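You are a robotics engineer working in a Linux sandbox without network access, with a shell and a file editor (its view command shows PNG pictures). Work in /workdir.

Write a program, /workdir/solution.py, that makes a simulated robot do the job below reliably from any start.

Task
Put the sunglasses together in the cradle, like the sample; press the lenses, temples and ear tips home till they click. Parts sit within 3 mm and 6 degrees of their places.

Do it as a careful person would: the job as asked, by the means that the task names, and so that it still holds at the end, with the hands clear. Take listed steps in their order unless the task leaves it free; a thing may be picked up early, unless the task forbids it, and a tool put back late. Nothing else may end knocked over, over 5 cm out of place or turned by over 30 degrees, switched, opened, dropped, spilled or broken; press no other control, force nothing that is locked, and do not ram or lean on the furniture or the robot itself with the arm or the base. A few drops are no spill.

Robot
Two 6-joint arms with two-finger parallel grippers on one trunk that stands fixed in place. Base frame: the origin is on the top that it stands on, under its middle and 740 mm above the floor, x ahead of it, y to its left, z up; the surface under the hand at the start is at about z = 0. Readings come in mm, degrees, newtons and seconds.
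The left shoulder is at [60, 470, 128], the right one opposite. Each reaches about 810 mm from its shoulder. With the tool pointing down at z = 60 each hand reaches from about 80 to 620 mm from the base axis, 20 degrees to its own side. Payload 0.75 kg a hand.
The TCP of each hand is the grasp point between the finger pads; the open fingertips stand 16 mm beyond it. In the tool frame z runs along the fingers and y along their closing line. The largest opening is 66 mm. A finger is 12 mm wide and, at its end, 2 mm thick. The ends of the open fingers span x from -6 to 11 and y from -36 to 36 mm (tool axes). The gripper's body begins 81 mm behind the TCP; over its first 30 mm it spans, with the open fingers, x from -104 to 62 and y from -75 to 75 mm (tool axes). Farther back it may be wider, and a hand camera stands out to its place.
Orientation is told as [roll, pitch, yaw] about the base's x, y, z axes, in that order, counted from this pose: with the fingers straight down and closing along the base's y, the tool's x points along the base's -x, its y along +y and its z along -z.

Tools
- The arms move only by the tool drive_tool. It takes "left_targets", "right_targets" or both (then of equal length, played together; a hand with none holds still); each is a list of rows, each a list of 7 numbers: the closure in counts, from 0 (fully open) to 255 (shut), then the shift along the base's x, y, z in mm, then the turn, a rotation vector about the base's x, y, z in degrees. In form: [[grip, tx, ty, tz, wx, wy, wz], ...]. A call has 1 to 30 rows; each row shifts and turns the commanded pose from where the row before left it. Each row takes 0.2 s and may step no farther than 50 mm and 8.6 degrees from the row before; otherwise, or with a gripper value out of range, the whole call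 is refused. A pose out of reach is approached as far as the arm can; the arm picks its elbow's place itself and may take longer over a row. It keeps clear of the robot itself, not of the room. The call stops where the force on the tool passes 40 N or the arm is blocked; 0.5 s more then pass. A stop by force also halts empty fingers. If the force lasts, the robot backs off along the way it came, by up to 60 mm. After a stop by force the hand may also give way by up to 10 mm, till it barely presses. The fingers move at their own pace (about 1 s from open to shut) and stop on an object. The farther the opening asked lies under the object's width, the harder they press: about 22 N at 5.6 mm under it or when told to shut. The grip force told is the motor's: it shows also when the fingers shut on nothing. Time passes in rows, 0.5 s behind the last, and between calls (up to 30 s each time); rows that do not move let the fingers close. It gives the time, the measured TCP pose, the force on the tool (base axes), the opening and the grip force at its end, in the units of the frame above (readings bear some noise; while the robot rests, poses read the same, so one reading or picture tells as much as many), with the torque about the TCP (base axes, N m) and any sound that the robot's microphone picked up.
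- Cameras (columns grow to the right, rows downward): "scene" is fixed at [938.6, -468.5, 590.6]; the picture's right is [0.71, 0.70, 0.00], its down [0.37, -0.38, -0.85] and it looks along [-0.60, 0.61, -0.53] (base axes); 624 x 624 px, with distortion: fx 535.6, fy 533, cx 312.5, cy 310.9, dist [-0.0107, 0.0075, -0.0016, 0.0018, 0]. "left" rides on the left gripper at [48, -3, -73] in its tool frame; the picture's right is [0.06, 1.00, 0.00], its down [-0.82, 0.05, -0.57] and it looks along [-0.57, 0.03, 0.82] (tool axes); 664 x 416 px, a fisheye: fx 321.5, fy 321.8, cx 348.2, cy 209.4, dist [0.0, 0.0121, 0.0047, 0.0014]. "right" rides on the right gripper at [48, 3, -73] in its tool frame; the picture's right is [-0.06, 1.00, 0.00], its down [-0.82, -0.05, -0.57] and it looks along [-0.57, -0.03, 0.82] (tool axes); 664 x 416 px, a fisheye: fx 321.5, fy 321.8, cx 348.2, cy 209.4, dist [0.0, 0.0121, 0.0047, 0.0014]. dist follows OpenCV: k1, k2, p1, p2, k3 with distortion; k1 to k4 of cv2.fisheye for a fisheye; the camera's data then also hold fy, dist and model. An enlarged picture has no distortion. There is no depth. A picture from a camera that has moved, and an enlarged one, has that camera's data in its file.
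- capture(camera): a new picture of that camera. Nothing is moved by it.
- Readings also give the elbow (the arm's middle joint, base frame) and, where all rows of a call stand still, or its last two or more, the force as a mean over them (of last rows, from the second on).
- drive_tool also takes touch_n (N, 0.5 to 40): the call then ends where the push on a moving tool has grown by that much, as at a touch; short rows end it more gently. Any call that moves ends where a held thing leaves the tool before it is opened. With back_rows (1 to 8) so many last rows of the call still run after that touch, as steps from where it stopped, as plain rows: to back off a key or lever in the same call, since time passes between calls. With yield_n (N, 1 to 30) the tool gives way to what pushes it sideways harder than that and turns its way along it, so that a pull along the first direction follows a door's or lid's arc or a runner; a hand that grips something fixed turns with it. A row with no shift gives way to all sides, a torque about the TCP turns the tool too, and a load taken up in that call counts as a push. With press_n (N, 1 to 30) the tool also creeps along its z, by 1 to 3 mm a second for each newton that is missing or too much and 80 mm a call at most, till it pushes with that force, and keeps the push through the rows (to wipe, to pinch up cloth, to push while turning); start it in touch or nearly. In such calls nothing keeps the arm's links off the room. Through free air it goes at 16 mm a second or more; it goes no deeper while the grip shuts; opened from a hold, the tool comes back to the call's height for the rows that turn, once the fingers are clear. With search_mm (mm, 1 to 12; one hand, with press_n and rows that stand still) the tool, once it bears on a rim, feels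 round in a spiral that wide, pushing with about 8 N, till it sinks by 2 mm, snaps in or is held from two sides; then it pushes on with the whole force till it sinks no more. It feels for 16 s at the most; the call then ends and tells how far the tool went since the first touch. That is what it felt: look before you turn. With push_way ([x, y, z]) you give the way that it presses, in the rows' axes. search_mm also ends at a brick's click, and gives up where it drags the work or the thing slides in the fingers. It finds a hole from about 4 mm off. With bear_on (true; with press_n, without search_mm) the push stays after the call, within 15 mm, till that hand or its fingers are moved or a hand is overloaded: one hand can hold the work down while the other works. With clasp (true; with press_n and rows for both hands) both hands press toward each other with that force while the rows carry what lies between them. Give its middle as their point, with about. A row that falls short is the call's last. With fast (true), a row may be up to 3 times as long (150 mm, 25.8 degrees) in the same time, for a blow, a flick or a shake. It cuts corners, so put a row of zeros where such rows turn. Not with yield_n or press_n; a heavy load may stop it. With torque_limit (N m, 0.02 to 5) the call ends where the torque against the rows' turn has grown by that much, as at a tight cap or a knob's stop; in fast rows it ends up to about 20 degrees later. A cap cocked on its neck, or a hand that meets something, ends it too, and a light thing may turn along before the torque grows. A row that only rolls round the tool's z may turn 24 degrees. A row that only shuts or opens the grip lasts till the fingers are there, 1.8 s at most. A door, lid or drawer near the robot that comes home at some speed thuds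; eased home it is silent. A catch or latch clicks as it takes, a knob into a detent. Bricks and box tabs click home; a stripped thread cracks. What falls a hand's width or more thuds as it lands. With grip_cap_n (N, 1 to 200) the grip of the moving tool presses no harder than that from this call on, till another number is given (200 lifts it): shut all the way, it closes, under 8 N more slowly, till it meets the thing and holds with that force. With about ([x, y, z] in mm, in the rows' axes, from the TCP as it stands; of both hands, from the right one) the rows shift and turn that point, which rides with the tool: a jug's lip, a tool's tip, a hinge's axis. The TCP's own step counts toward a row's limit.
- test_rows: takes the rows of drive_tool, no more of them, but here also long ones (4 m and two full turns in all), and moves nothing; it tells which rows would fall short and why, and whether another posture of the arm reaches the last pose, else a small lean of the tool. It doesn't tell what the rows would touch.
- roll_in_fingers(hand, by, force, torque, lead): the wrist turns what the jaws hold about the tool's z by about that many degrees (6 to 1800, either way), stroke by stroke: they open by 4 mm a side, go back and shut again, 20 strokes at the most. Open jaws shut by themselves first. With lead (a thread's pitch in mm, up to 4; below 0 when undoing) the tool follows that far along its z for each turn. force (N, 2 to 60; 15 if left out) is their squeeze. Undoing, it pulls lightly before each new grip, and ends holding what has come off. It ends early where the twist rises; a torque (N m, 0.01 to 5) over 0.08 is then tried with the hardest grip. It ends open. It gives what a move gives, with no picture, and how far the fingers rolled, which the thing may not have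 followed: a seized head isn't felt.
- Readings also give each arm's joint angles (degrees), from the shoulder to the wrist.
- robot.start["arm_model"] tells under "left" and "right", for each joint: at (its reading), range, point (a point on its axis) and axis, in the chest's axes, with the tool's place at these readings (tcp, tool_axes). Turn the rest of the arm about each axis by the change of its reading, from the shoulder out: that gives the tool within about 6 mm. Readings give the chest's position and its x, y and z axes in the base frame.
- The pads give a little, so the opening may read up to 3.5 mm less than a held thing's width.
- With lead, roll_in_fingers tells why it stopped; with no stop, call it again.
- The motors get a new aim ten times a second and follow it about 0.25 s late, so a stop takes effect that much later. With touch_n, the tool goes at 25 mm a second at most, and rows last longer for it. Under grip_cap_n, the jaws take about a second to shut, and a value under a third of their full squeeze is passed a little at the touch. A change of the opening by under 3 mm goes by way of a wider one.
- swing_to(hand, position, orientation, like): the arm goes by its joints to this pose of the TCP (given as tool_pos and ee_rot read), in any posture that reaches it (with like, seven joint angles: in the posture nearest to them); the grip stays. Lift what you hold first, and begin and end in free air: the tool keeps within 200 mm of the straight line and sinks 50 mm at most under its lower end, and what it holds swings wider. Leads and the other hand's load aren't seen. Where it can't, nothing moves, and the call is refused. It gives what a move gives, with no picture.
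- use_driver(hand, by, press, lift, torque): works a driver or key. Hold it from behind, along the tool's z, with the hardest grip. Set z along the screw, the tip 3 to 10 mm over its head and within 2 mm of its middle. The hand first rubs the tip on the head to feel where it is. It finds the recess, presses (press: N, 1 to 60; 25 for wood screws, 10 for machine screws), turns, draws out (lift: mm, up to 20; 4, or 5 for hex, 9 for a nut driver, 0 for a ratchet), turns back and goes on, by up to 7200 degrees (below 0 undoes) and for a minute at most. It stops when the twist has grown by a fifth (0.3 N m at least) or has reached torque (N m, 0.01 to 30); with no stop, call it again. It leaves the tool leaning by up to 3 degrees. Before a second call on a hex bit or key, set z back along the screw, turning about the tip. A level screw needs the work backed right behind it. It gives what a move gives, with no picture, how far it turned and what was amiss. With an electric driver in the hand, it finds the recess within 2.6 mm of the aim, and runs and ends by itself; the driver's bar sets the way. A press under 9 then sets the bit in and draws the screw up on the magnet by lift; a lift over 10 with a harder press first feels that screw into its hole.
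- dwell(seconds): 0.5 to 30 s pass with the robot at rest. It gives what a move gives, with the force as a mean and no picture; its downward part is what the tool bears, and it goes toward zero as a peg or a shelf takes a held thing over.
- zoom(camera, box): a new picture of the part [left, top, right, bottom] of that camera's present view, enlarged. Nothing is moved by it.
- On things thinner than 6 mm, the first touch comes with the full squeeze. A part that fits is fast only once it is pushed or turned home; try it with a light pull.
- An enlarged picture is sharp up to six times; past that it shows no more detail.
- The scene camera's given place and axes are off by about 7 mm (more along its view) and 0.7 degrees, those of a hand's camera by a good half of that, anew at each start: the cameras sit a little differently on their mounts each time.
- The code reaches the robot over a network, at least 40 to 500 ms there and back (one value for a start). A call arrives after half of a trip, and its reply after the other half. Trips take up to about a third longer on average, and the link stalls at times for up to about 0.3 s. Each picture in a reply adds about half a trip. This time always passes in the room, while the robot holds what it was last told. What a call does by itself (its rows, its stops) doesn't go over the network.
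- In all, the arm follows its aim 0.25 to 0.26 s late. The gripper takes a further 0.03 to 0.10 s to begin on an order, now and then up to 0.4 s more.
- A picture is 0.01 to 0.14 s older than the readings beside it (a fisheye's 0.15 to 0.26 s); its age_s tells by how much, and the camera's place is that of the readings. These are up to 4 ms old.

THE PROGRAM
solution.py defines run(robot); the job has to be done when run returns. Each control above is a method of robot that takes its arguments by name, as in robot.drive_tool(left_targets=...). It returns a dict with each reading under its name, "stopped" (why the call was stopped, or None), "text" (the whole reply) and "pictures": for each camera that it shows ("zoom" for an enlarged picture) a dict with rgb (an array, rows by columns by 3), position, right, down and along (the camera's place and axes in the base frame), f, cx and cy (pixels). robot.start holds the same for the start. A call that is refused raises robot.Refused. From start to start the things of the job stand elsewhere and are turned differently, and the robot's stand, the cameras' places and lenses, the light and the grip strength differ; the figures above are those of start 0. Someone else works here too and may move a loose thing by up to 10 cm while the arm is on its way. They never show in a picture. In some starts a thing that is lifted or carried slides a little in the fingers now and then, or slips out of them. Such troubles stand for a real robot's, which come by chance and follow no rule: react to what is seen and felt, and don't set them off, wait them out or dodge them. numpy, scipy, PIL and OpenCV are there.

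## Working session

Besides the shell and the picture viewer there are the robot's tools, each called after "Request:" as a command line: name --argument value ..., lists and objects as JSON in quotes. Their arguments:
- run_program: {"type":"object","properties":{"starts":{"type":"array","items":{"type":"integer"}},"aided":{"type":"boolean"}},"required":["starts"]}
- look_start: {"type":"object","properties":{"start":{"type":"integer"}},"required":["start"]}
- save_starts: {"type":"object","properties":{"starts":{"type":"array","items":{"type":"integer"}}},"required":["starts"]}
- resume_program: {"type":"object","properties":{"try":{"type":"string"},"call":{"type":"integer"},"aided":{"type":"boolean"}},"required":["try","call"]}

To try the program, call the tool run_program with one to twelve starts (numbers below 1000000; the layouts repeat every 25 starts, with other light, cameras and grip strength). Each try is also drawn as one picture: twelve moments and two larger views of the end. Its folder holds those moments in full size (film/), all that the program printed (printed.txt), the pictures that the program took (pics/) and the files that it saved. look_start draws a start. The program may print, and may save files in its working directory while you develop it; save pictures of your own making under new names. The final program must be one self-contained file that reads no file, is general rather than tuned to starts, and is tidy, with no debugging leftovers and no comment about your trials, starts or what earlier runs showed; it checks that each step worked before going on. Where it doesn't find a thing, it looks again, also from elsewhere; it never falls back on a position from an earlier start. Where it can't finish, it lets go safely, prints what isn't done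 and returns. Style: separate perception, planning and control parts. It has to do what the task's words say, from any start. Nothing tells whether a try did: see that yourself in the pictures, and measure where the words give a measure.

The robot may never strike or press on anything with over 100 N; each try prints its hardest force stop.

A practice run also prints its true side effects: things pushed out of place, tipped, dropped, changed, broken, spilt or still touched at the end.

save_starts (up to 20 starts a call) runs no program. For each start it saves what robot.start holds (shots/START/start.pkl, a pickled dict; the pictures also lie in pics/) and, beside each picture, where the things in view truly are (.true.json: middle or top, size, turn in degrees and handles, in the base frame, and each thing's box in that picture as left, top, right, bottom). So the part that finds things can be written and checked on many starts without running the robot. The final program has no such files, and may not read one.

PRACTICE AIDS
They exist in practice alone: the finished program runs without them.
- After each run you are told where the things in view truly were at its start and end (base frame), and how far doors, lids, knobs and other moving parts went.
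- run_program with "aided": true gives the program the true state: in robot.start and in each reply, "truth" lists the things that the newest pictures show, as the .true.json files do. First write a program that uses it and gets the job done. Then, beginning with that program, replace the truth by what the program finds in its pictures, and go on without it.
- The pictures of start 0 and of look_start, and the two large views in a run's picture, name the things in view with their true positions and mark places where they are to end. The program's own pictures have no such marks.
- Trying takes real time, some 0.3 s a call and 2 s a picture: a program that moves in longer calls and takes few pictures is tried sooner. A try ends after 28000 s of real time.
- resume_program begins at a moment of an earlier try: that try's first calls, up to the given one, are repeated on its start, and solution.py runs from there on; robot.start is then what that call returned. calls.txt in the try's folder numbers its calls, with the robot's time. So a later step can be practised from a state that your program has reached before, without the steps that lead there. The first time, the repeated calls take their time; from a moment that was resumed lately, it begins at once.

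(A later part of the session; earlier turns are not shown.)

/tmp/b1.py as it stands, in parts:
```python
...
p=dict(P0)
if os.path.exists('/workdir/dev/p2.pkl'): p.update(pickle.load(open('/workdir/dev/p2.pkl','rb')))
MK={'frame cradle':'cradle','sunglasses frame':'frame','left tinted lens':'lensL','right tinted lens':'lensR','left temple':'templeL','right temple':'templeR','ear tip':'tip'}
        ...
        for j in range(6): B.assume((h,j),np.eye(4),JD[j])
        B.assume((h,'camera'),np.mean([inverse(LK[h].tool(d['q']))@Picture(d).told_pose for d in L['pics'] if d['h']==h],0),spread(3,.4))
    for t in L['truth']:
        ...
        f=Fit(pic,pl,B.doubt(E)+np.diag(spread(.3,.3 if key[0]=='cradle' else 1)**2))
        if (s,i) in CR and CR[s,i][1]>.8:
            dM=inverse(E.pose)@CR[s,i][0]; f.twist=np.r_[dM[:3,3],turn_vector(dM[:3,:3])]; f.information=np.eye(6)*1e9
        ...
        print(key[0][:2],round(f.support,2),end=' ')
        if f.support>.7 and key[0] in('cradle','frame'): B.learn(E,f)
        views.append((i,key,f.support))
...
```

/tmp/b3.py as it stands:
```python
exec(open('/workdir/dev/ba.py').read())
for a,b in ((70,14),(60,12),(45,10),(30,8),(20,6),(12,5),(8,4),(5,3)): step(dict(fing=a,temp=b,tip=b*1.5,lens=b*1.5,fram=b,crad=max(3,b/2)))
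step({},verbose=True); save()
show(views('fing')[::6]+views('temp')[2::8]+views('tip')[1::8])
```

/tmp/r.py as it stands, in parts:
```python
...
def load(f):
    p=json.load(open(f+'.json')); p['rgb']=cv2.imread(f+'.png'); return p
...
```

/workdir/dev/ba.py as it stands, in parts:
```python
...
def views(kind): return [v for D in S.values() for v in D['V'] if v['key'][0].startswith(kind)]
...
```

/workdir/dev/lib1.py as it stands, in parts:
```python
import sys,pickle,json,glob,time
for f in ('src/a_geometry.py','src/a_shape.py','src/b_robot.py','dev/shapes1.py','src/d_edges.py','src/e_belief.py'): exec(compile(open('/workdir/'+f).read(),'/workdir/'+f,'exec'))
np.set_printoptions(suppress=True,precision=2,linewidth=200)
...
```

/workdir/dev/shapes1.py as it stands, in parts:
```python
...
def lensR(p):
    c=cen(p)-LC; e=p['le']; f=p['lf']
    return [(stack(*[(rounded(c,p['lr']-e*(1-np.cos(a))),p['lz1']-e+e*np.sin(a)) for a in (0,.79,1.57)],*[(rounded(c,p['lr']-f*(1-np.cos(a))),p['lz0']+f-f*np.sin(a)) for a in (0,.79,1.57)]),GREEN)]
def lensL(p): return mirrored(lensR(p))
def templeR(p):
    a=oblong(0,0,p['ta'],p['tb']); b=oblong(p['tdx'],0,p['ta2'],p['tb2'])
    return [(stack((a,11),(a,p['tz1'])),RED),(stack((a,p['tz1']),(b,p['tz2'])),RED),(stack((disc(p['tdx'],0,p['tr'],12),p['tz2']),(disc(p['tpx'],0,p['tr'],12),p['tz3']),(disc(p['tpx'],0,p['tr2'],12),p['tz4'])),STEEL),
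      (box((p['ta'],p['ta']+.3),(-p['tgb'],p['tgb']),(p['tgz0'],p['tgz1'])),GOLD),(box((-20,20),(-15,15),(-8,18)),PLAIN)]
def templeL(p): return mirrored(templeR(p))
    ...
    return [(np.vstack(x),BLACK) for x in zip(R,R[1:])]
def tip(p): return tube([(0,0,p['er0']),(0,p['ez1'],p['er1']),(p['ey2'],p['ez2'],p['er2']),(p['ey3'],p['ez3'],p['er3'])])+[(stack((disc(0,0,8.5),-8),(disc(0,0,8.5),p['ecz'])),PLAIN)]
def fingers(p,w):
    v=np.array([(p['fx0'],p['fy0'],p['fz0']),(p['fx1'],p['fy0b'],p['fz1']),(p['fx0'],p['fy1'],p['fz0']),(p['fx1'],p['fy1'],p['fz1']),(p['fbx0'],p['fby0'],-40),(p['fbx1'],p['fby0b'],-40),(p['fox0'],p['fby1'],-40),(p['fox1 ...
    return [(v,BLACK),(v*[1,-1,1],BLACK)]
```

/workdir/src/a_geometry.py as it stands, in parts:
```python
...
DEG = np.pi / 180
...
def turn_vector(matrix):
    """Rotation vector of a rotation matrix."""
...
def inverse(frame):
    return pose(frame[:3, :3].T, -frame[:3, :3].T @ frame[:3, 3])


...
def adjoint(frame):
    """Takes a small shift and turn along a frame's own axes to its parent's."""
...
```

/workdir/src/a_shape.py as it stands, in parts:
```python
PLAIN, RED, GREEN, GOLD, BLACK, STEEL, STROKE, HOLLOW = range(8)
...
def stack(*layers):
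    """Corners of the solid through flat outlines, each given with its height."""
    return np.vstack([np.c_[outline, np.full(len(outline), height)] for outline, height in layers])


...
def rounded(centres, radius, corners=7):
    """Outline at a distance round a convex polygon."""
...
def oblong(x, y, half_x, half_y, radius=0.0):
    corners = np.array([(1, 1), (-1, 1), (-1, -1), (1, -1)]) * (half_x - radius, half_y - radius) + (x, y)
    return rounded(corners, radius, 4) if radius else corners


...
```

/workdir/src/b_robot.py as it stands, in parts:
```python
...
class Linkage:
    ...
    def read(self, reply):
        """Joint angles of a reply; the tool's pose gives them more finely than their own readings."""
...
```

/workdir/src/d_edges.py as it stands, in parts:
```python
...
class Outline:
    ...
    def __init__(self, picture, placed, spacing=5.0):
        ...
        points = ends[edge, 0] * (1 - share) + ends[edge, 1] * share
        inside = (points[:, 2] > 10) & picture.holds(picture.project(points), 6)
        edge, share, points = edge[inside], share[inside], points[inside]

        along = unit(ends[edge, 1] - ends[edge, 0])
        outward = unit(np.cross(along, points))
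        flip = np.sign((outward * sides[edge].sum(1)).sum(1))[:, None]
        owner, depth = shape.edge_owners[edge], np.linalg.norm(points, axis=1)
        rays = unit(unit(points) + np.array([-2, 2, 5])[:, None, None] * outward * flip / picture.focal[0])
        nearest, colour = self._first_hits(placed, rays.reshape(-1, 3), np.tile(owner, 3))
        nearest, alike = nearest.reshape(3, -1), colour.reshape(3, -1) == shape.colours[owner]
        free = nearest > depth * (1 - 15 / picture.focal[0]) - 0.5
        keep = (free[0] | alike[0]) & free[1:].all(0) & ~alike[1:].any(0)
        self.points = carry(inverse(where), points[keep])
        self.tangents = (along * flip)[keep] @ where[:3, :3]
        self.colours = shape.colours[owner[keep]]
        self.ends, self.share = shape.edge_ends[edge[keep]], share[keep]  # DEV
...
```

View /tmp/m.jpg

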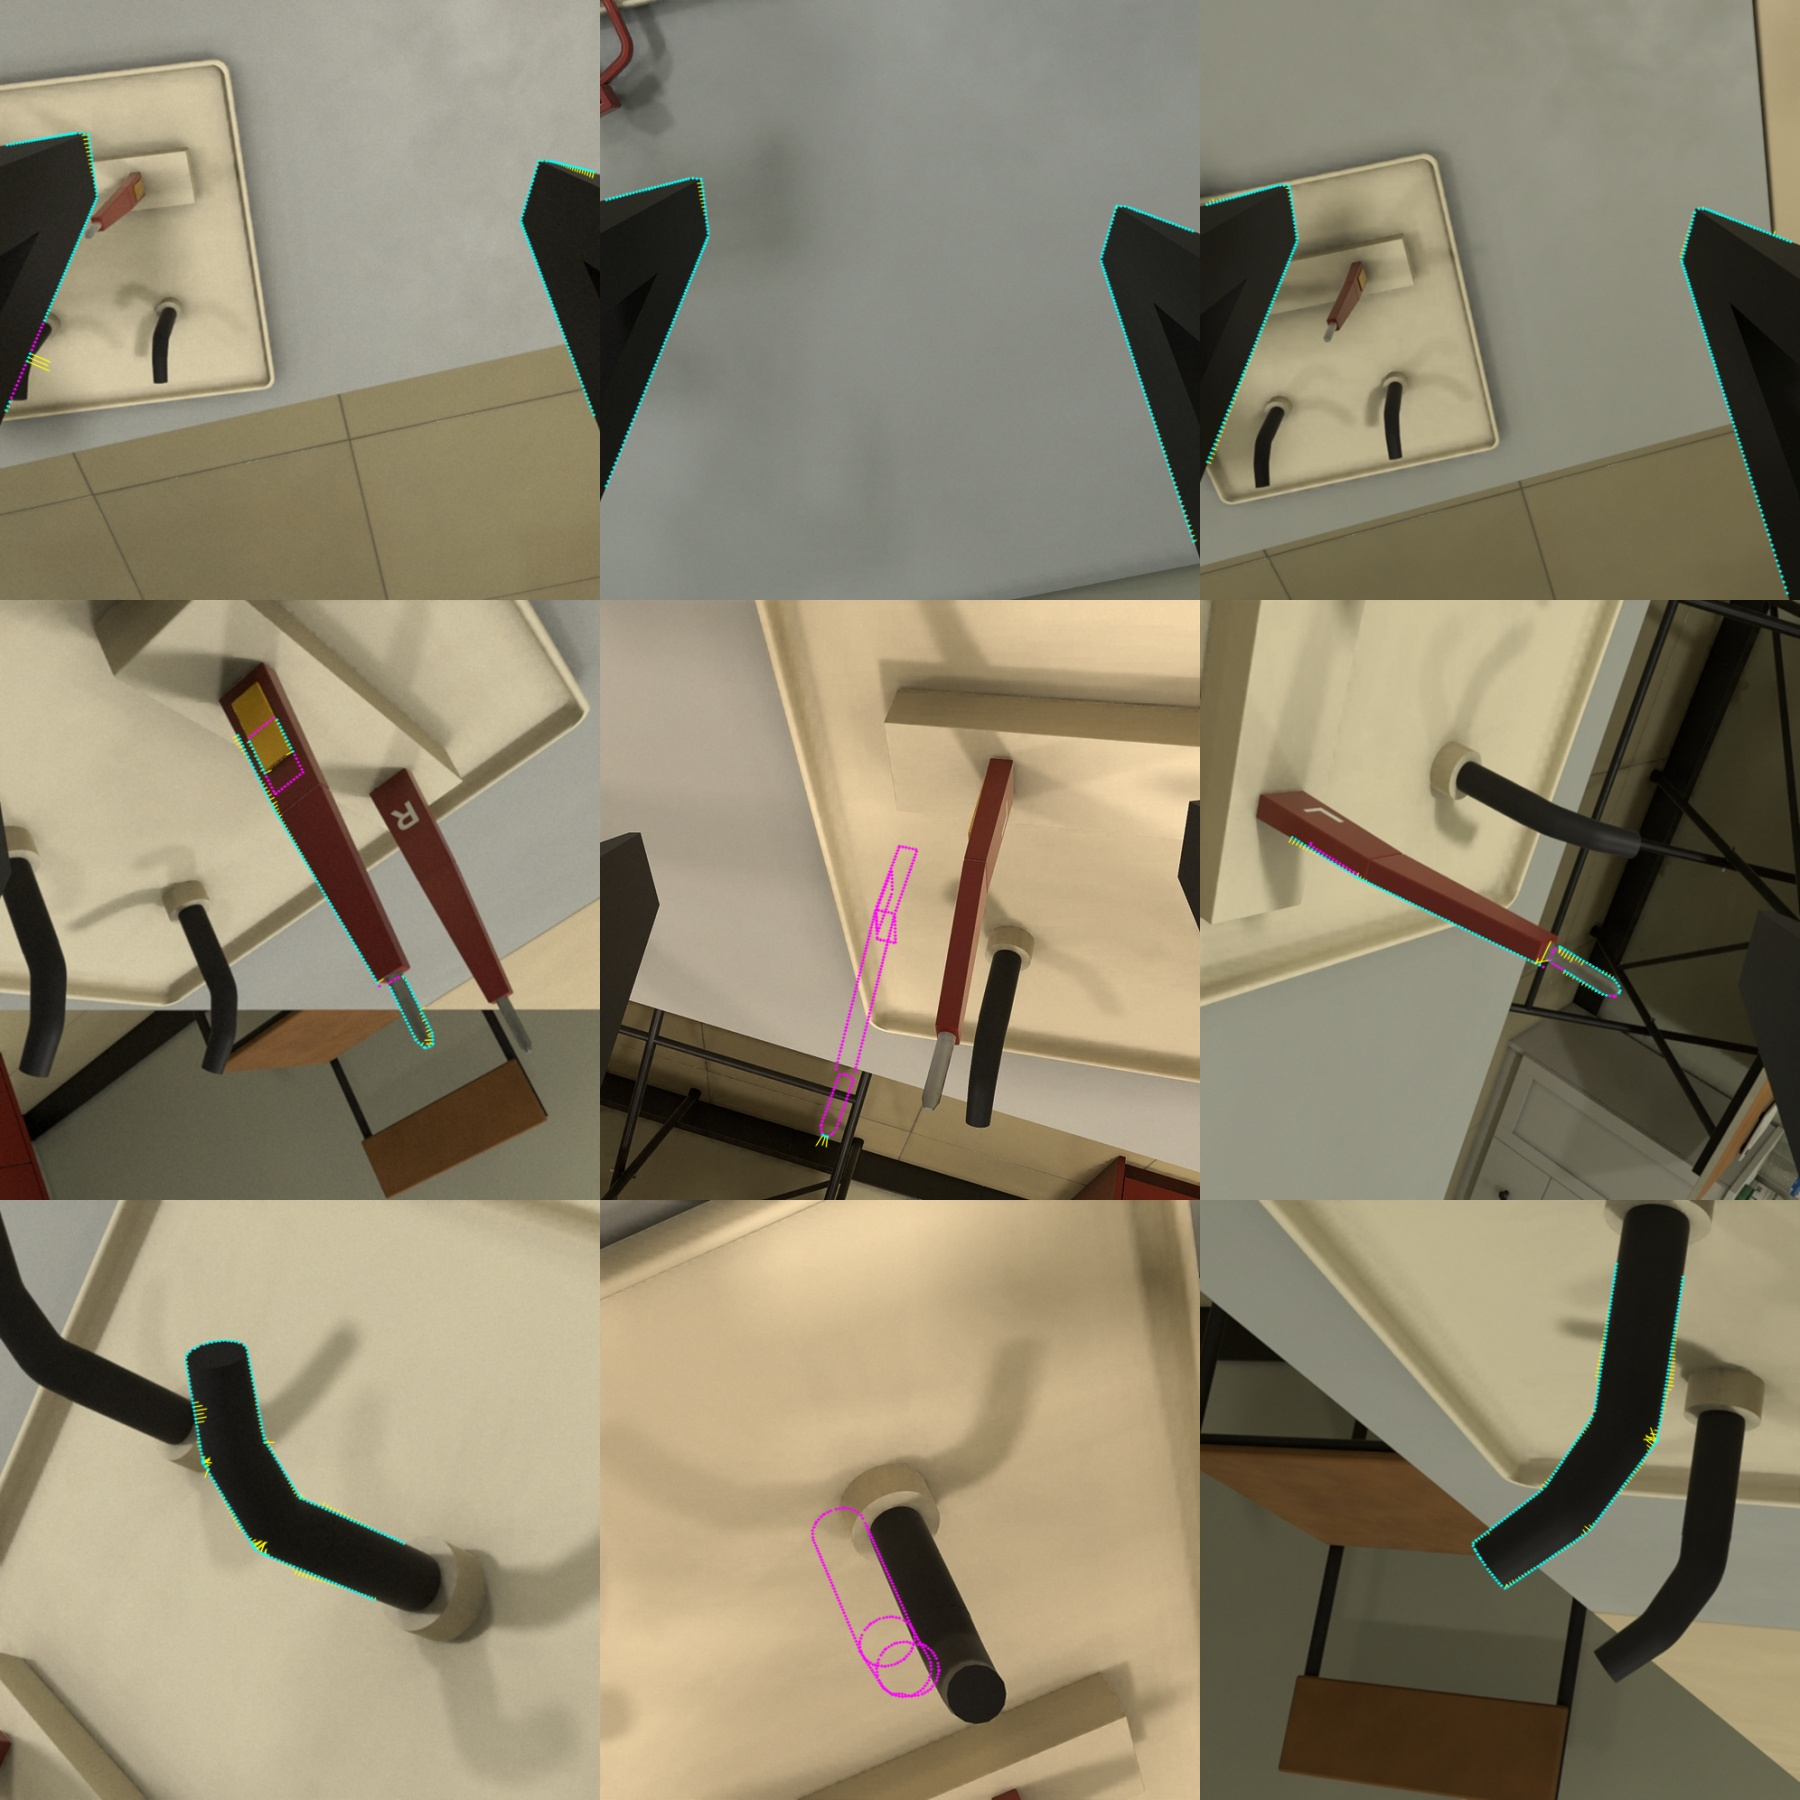

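```bash
cd /workdir && python3 - <<'E'
import pickle
s=open('src/d_edges.py').read()
s=s.replace("np.array([-2, 2, 5])","np.array([-2, 0.5, 4])")
open('src/d_edges.py','w').write(s)
s=open('/tmp/b1.py').read()
s=s.replace("if d['h']==h]","if d['h']==h and d['name']!='scene']").replace("Z*12","Z*14.3").replace(" and key[0] in('cradle','frame')","").replace("[2.2*(1","[1.4*(1")
s=s.replace("and CR[s,i][1]>.8","and CR[s,i][1]>8")
open('/tmp/b1.py','w').write(s)
s=open('dev/shapes1.py').read()
s=s.replace("(-8,18)","(-8,9)").replace("ecz=7","ecz=3")
open('dev/shapes1.py','w').write(s)
p=pickle.load(open('dev/p2.pkl','rb'))
p={k:v for k,v in p.items() if k[0] in 'sptef'}
for k in('tz1','tz2','tz3','tz4','ez1','ez2','ez3'): p[k]+=2
p.update(tgz0=15,tgz1=29,ecz=3,fby0=3,fby0b=0)
pickle.dump(p,open('dev/p2.pkl','wb'))
E
python3 /tmp/b1.py; sed -i 's/((70,14),(60,12),(45,10),(30,8),(20,6),(12,5),(8,4),(5,3))/((30,10),(30,8),(20,6),(12,5),(8,4),(5,3))/; s/^show.*/show(views("fing")[2::9]+views("fram")[2::6]+views("temp")[2::8]+views("lens")[1:2])/' /tmp/b3.py; python3 /tmp/b3.py | tail -8
```

```text
fi 0.67 fi 0.6 fi 0.64 fi 0.8 fi 0.81 fi 0.57 cr 0.99 cr 1.0 cr 1.0 cr 1.0 cr 1.0 cr 1.0 cr 0.99 cr 1.0 cr 1.0 cr 0.99 cr 1.0 cr 1.0 cr 1.0 cr 1.0 cr 1.0 cr 1.0 cr 1.0 cr 0.99 cr 1.0 cr 1.0 te 0.64 te 0.76 te 0.84 te 0.8 te 0.74 te 0.81 te 0.77 te 0.85 ti 1.0 ti 0.95 ti 0.95 ti 0.97 ti 1.0 ti 1.0 ti 0.97 ti 0.98 cr 1.0 cr 1.0 cr 0.98 cr 1.0 cr 1.0 cr 1.0 cr 1.0 cr 1.0 cr 0.99 cr 1.0 cr 1.0 cr 1.0 cr 0.99 cr 1.0 cr 1.0 cr 0.99 cr 0.99 cr 1.0 cr 1.0 cr 1.0 fr 0.82 fr 0.87 fr 0.88 fr 0.87 fr 0.71 fr 0.81 le 0.49 le 0.85 le 0.97 le 0.88 
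 2.85837459564209
fi 0.82 fi 0.8 fi 0.63 fi 0.8 fi 0.81 fi 0.62 cr 1.0 cr 1.0 cr 1.0 cr 1.0 cr 1.0 cr 1.0 cr 1.0 cr 1.0 cr 1.0 cr 1.0 cr 0.98 cr 1.0 cr 1.0 cr 1.0 cr 1.0 cr 1.0 cr 0.99 cr 1.0 cr 1.0 cr 1.0 fr 0.79 fr 0.89 fr 0.83 fr 0.82 fr 0.94 fr 0.76 le 0.97 le 0.71 le 0.64 le 0.68 cr 1.0 cr 1.0 cr 1.0 cr 1.0 cr 1.0 cr 1.0 cr 1.0 cr 1.0 cr 1.0 cr 1.0 cr 1.0 cr 1.0 cr 1.0 cr 1.0 cr 1.0 cr 1.0 cr 1.0 cr 1.0 cr 1.0 cr 1.0 te 0.73 te 0.78 te 0.8 te 0.75 te 0.84 te 0.71 te 0.66 te 0.79 ti 0.99 ti 1.0 ti 0.96 ti 1.0 ti 1.0 ti 0.95 
 2.819920301437378
fi 0.83 fi 0.79 fi 0.57 fi 0.83 fi 0.77 fi 0.58 cr 0.99 cr 1.0 cr 0.99 cr 1.0 cr 0.99 cr 1.0 cr 0.99 cr 0.99 cr 1.0 cr 1.0 cr 1.0 cr 0.98 cr 1.0 cr 0.02 cr 0.0 cr 0.01 cr 0.03 te 0.73 te 0.79 te 0.7 te 0.6 te 0.77 te 0.65 te 0.62 te 0.78 ti 0.96 ti 0.98 ti 0.95 ti 0.98 ti 0.97 ti 0.99 ti 0.96 ti 0.98 fr 0.86 fr 0.95 fr 0.78 fr 0.72 fr 0.95 fr 0.86 le 1.0 le 0.99 le 0.93 le 1.0 
 1.6715147495269775
{'fing': [1.0, 0.23], 'crad': [1.0, 0.11], 'temp': [0.74, 0.42], 'tip': [0.94, 0.35], 'fram': [0.92, 0.17], 'lens': [0.97, 0.11]}
s0x=49.53, s0y=10.56, s1x=19.66, s1y=9.58, s2x=28.86, s2y=-8.44, s3x=44.98, s3y=-6.91, sr=11.69, c0x=49.48, c0y=10.43(±0.4), c1x=19.65, c1y=9.45(±0.4), c2x=28.80, c2y=-8.36(±0.4), c3x=44.94, c3y=-6.80(±0.4), p0y=-7.13, p1x=33.87, p1y=27.63, p2x=36.86, p2y=-25.26, pr=2.94, ph0=-0.27, ph1=3.58, ph2=6.59, pr2=1.23, ro=13.68, ri=10.58, rl=8.11, rz=0.38(±0.2), rh=5.12(±0.2), lh=2.42(±0.2), bx=68.15, by=11.26(±0.4), ba=6.36, bb=8.33, bh=13.01(±0.2), br=1.77, ha=2.45, hb=4.47, gy=10.27(±0.4), gb=3.22, gz0=0.65(±0.2), gz1=5.19(±0.2), nx=9.75, ny=0.76(±0.4), na=0.47, nl=5.05, nt=0.75, nz1=10.50(±0.2), lr=9.76, le=0.09, lz0=-2.56(±0.2), lf=7.33(±0.3), ta=2.79, tb=5.95, tz1=36.92(±0.2), tz2=87.09, tdx=-3.24, ta2=2.24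, tb2=3.22, tr=1.84, tz3=101.89, tz4=104.00, tr2=0.90, tpx=-3.30, tgz0=14.28, tgz1=33.79, tgb=3.93, er0=5.05, er1=4.93, er2=4.41, er3=4.00, ez1=34.69, ey2=-6.79, ez2=47.58, ey3=-16.80, ez3=56.70, ecz=3.00(±2.0), fx0=-1.75, fx1=8.05, fy0=-0.13, fy1=1.62, fz1=16.57, fbx0=-22.06, fbx1=23.43(±1.3), fby0=5.60, fby1=27.88(±0.2), fox0=-20.00(±8.0), fox1=18.84, fy0b=-0.01, fby0b=8.84(±5.5)
19 left cam [-2.06  3.03  7.8 ] [-0.41  0.2  -0.06] f% 0.13 dq [-0.74  0.2  -0.06  2.16  0.29  0.5 ] base [ 0.54 -3.7   3.82] [ 0.31 -0.02] len -1.0 -0.3
19 right cam [-0.48 -0.8  -2.06] [-0.16  0.27  0.16] f% 0.01 dq [ 0.65  0.01 -0.31 -2.46  0.61 -2.55] base [ 0.05  3.32 -0.53] [-0.17  0.11] len -0.9 -0.6
6 left cam [-1.42 -1.65  0.71] [ 0.04  0.13 -0.53] f% 0.1 dq [-0.48  0.05 -0.72  1.83  1.05  1.09] base [-1.27 -2.31 -0.53] [0.13 0.33] len -0.5 -0.4
6 right cam [-0.24  0.97 -3.02] [-0.23 -0.24  0.02] f% -0.1 dq [-0.74  0.43  0.4   2.56 -2.46  1.57] base [-6.4   1.4   3.13] [-0.06 -0.37] len -1.2 -1.5
4 left cam [ 0.83 -2.23 -1.68] [-0.16  0.24  0.04] f% 0.09 dq [-1.49  0.06  0.52  4.3   2.39  1.74] base [11.36 -4.23  3.09] [ 0.43 -0.21] len -0.9 -0.4
4 right cam [ 2.29 -3.94 -3.03] [-0.05 -0.28 -0.06] f% -0.1 dq [ 0.63 -0.14 -0.1  -2.6  -1.01 -4.15] base [-4.95  2.83 -0.15] [-0.24  0.12] len -0.6 -0.4
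```

View /tmp/m.jpg

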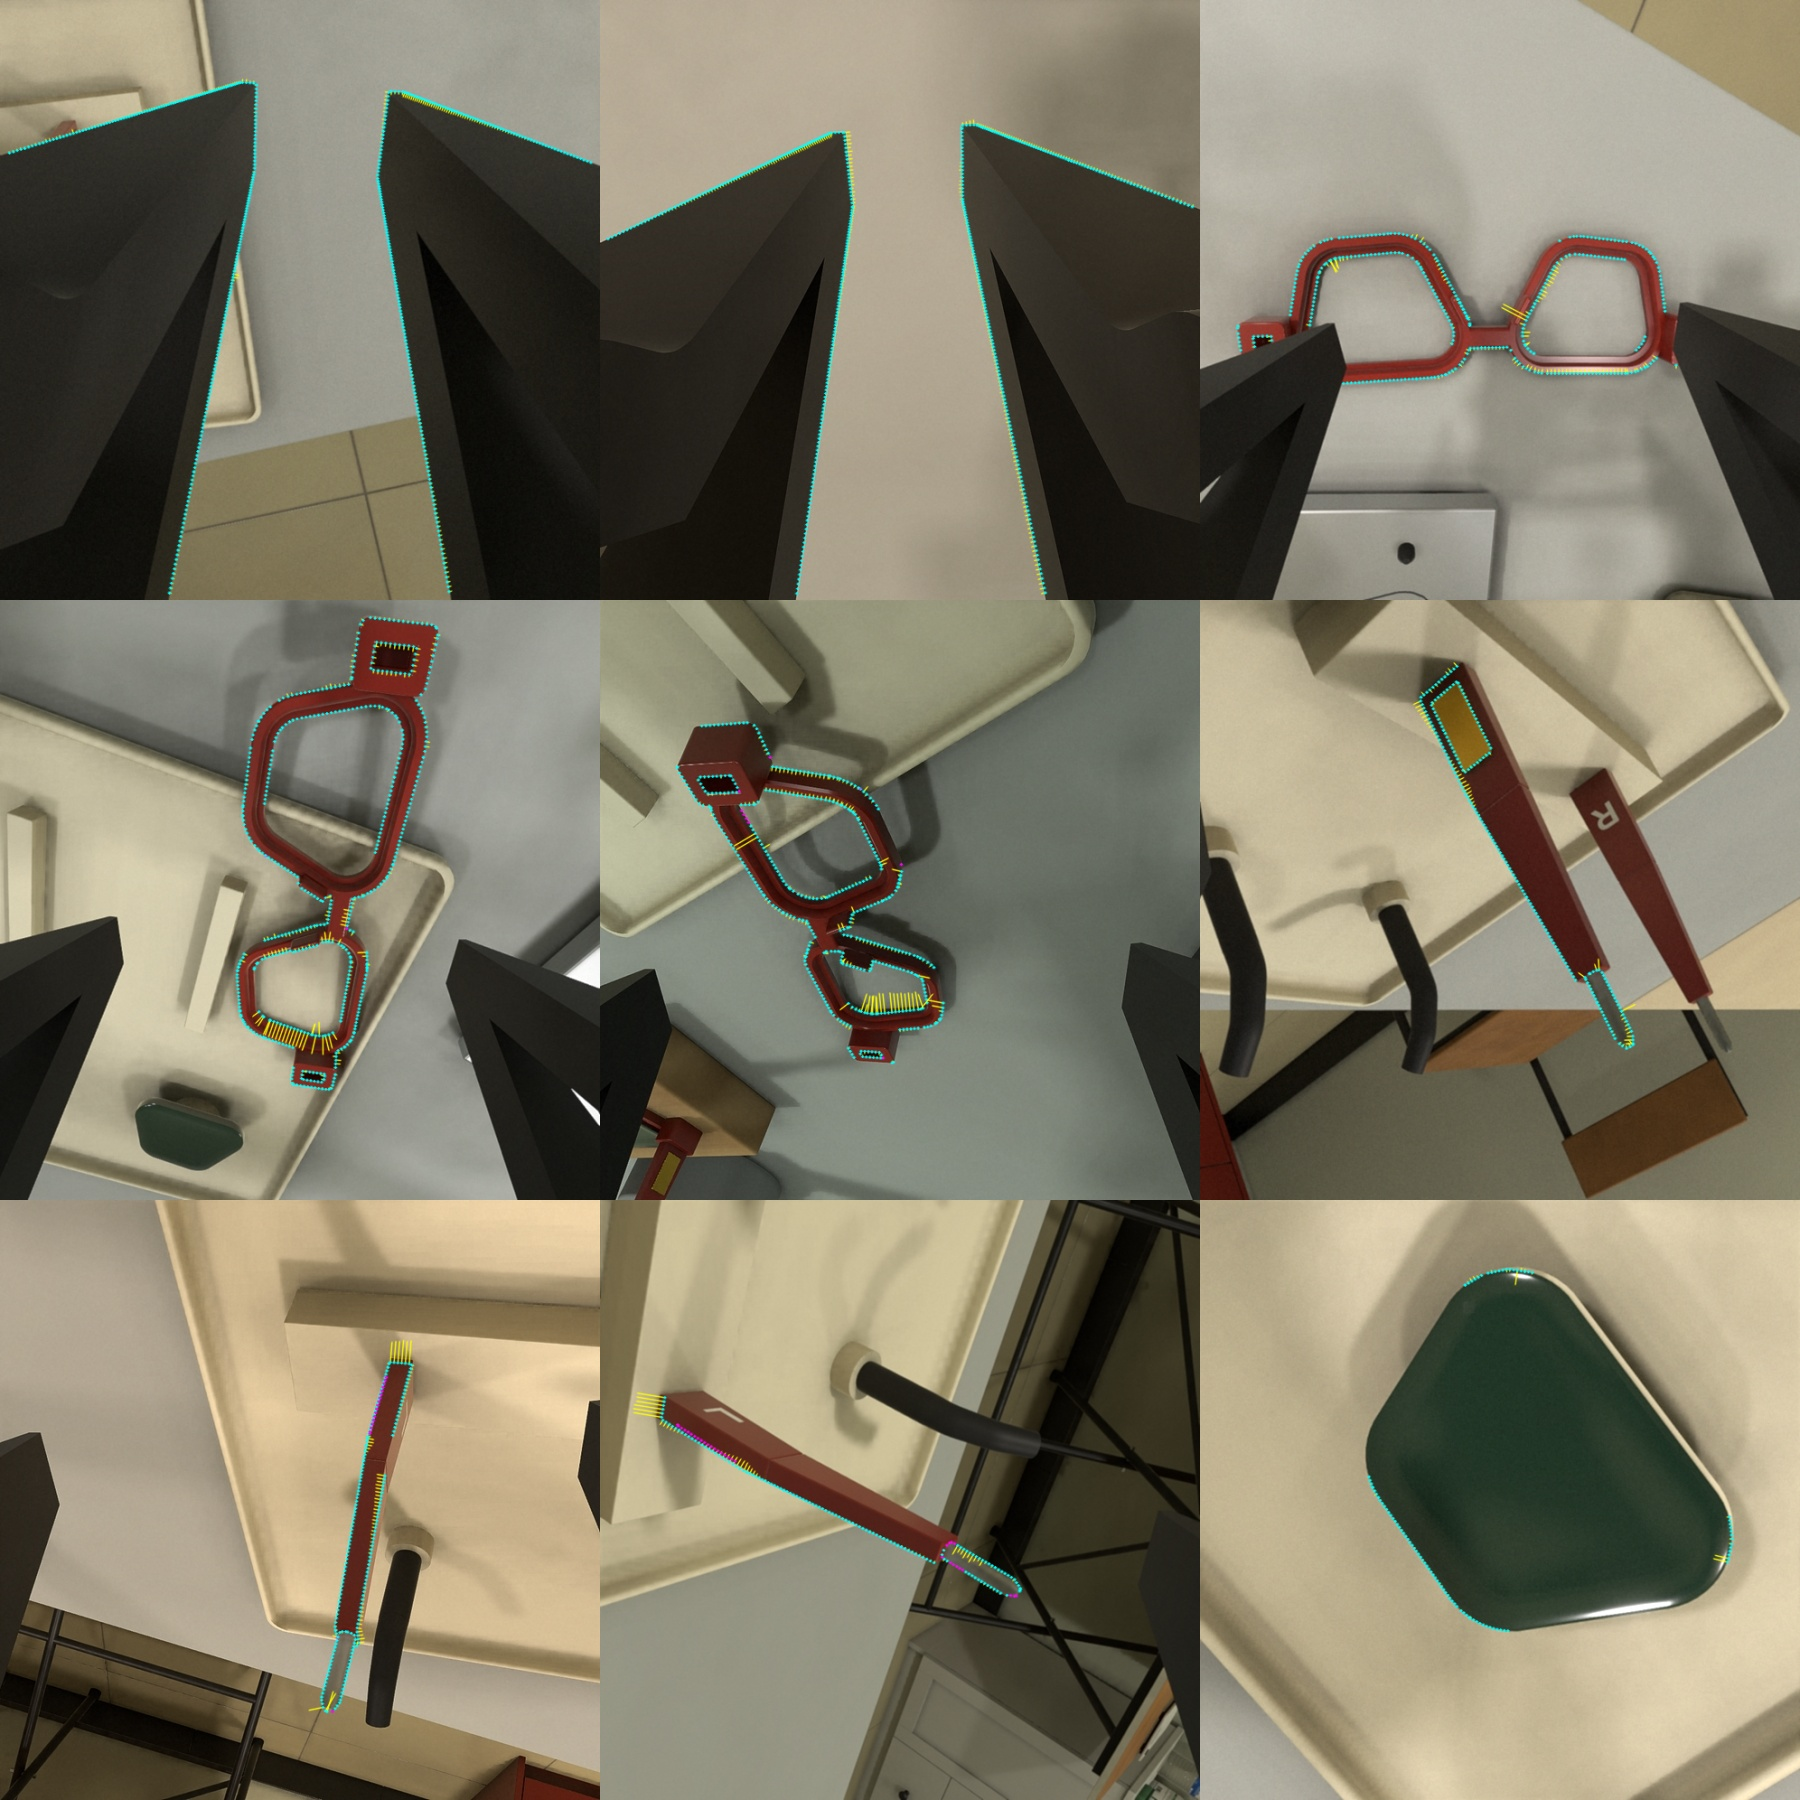

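```bash
cd /workdir && python3 - <<'E'
import pickle
s=open('dev/shapes1.py').read()
s=s.replace("  ta=2.2,","  ta0=2.8,tb0=6.6,tz0=10,tgt=.5,ph=0,ez0=28,erh=5,ey1=-1,fz2=16,ta=2.2,")
s=s.replace("(stack((a,11),(a,p['tz1'])),RED)","(stack((oblong(0,0,p['ta0'],p['tb0']),p['tz0']),(a,p['tz1'])),RED)")
s=s.replace("(p['ta'],p['ta']+.3)","(p['ta']-.5,p['ta']+p['tgt'])")
s=s.replace("(0,p['ez1'],p['er1'])","(0,p['ez0'],p['erh']),(p['ey1'],p['ez1'],p['er1'])")
a=s.index("    return [(stack(*[(rounded(c,p['lr']-e*"); b=s.index("def lensL")
s=s[:a]+"    return [(stack((rounded(c,p['lr']),p['lz1']),(rounded(c,p['lr']-e),p['lz0'])),GREEN)]\n"+s[b:]
s=s.replace("(p['fx0'],p['fy1'],p['fz0']),(p['fx1'],p['fy1'],p['fz1'])","(p['fx0'],p['fy1'],p['fz2']),(p['fx1'],p['fy1'],p['fz1']+p['fz2']-p['fz0'])").replace("p['fby0b']","p['fby0']")
open('dev/shapes1.py','w').write(s)
p=pickle.load(open('dev/p2.pkl','rb'))
p.update(le=0,lz0=0,ez1=36)
pickle.dump(p,open('dev/p2.pkl','wb'))
E
sed -i "s/^FIX=.*/FIX={'fz0','p3y','by'}/" dev/ba.py; sed -i 's/^JD=.*/JD=[spread((6,4,3),(.3,.3,.9)),spread(.1,(.15,.5,.01)),spread((.2,.2,.3),(.15,.6,.15)),spread((.3,.2,.2),(3,.15,.15)),spread(.1,(.01,2,.1)),spread(.1,(2.3,.01,.1))]/' dev/lib1.py; python3 /tmp/b1.py >/dev/null; sed -i 's/((30,10),(30,8),(20,6),(12,5),(8,4),(5,3))/((6,8),(4,6),(3,5),(3,4),(3,3),(3,3))/; s/^show.*/show(views("tip")[2::11]+views("temp")[3::6]+views("lens")[::6],4,480)/' /tmp/b3.py; cat >> /tmp/b3.py <<'E'
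for k in('crad','fram','temp','tip','lens'):
    Zs=np.array([adjoint(v['M'])@v['z'] for v in views(k) if v.get('sup',0)>.6]); print(k,Zs[:,:3].std(0),Zs[:,3:].std(0)/DEG)
for s,D in S.items():
    for k,T in D['B'].poses.items():
        if len(k)==4: d=inverse(D['B0'].poses[k])@T; print(s,k[0],d[:3,3],turn_vector(d[:3,:3])/DEG,end=' | ')
    print()
E
python3 /tmp/b3.py | tail -16
```

```text
{'fing': [0.78, 0.11], 'crad': [1.0, 0.1], 'temp': [0.82, 0.2], 'tip': [0.98, 0.23], 'fram': [0.92, 0.17], 'lens': [0.97, 0.11]}
s0x=49.70, s0y=10.56, s1x=19.73, s1y=9.58, s2x=28.96, s2y=-8.51, s3x=45.13, s3y=-6.97, sr=11.73, c0x=49.67, c0y=10.41, c1x=19.75, c1y=9.42, c2x=28.94, c2y=-8.40, c3x=45.10, c3y=-6.85, p0y=-7.19, p1x=33.99, p1y=27.69, p2x=36.99, p2y=-25.39, p3x=78.77, pr=2.95, ph0=-0.28, ph1=3.58, ph2=6.60, pr2=1.24, ro=13.77, ri=10.68, rl=8.17, rz=0.20(±0.2), rh=4.97(±0.2), lh=2.25(±0.2), bx=68.42, ba=6.39, bb=8.36, bh=12.89(±0.2), br=1.80, ha=2.46, hb=4.48, gy=10.26, gb=3.24, gz0=0.50(±0.2), gz1=5.03(±0.2), nx=9.79, ny=0.70, na=0.47, nl=5.09, nt=0.76, nz1=10.38(±0.2), lr=9.85, le=1.51(±0.6), lz1=4.71(±0.2), lz0=-0.28(±0.5), lf=1.20(±2.0), ta0=2.86, tb0=6.81, tz0=7.32(±0.2), tgt=1.52, ph=0.00(±2.0), ez0=27.16(±0.2), erh=5.01, ey1=-0.34, fz2=15.19, ta=2.55, tb=5.77, tz1=40.49(±0.2), tz2=84.96, tdx=-3.06, ta2=2.34, tb2=3.22, tr=1.85, tz3=100.07(±0.2), tz4=102.12, tr2=0.91, tpx=-3.07, tgz0=11.62(±0.2), tgz1=30.19(±0.2), tgb=3.65, er0=5.01, er1=4.81, er2=4.46, er3=4.01, ez1=33.76(±0.2), ey2=-7.06, ez2=46.20(±0.2), ey3=-17.03, ez3=55.25(±0.2), ecz=3.00(±2.0), fx0=-1.48, fx1=8.45, fy0=-0.14, fy1=2.11, fz1=16.20, fbx0=-21.90, fbx1=30.71, fby0=5.61, fby1=27.49(±1.1), fox0=-20.00(±8.0), fox1=19.10(±0.6), fy0b=-0.06, fby0b=3.00(±8.0)
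19 left cam [-1.84  2.82  7.77] [-0.39  0.07  0.05] f% 0.01 dq [-0.74 -0.03 -0.23  2.22  0.28  0.37] base [ 0.03 -2.45  0.03] [0.23 0.1 ] len 0.0 0.1
19 right cam [-0.85 -0.98 -2.15] [-0.18  0.46  0.01] f% -0.06 dq [ 0.7  -0.   -0.34 -2.55  0.67 -2.25] base [-0.18  2.28 -0.86] [-0.19  0.1 ] len -0.1 0.0
6 left cam [-1.13 -1.73  0.56] [ 0.06 -0.02 -0.4 ] f% 0.03 dq [-0.45  0.08 -0.75  1.82  1.05  0.9 ] base [-1.59 -1.6  -0.54] [0.13 0.3 ] len -0.0 0.1
6 right cam [-0.58  0.82 -3.29] [-0.17 -0.07 -0.13] f% 0.07 dq [-0.83  0.24  0.16  2.54 -2.39  2.  ] base [-7.37 -0.89  0.  ] [-0.09 -0.36] len 0.1 -0.0
4 left cam [ 1.06 -2.2  -1.79] [-0.09  0.13  0.17] f% -0.07 dq [-1.4  -0.19  0.43  4.31  2.39  1.64] base [10.81 -3.47  0.49] [0.39 0.01] len -0.1 0.1
4 right cam [ 1.99 -3.95 -3.25] [ 0.   -0.12 -0.18] f% -0.14 dq [ 0.63 -0.01 -0.18 -2.57 -1.02 -3.87] base [-5.76  2.76 -0.26] [-0.15  0.1 ] len 0.0 -0.0
crad [0.03 0.02 0.03] [0.03 0.03 0.02]
fram [0.03 0.02 0.04] [0.03 0.03 0.03]
temp [0.03 0.03 0.04] [0.03 0.03 0.03]
tip [0.04 0.06 0.03] [0.05 0.04 0.02]
lens [0.03 0.02 0.05] [0.02 0.03 0.02]
19 cradle [-0.03 -0.26 -0.01] [-0.    0.    0.15] | 19 frame [-0.92  0.21 -0.  ] [ 0.01  0.01 -0.43] | 19 lensL [-0.18 -0.52  0.01] [-0.   -0.    0.06] | 19 lensR [-0.04  0.28  0.01] [-0.01 -0.04  0.02] | 19 templeL [ 0.19 -0.12  0.01] [ 0.02 -0.05 -0.12] | 19 templeR [-1.09 -0.   -0.01] [-0.01 -0.    0.61] | 19 tip [-0.59 -0.05 -0.02] [ 0.05 -0.01  0.58] | 19 tip [-0.22 -0.14  0.01] [-0.05  0.01  0.5 ] | 
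6 cradle [ 0.05 -0.3   0.01] [-0.   -0.   -0.28] | 6 frame [ 0.3  -0.02 -0.23] [1.02 4.64 0.08] | 6 lensL [-0.7  -1.01 -0.03] [-0.02 -0.01 -0.29] | 6 lensR [ 0.63 -0.84  0.02] [-0.    0.02 -0.21] | 6 templeL [0.04 0.23 0.01] [-0.02 -0.02  0.41] | 6 templeR [-0.8   0.05 -0.01] [-0.02  0.08  0.13] | 6 tip [ 0.02 -0.64  0.01] [-0.11 -0.05  0.42] | 6 tip [ 0.14 -0.54 -0.  ] [-0.14  0.06  0.33] | 
4 cradle [-0.1 -0.1  0. ] [-0.    0.   -0.23] | 4 frame [0.17 0.72 0.56] [ 3.41 -6.02  0.08] | 4 lensL [-0.31  0.14 -0.  ] [ 0.   -0.01  0.36] | 4 lensR [-0.42  0.21 -0.  ] [-0.01  0.01  0.25] | 4 templeL [1.53 0.42 0.01] [-0.04 -0.09  0.8 ] | 4 templeR [-0.35 -0.02 -0.02] [ 0.04 -0.03 -0.09] | 4 tip [-0.12 -0.42  0.  ] [0.01 0.13 0.14] | 4 tip [ 0.6  -0.1   0.01] [-0.01  0.11  0.08] | 
```

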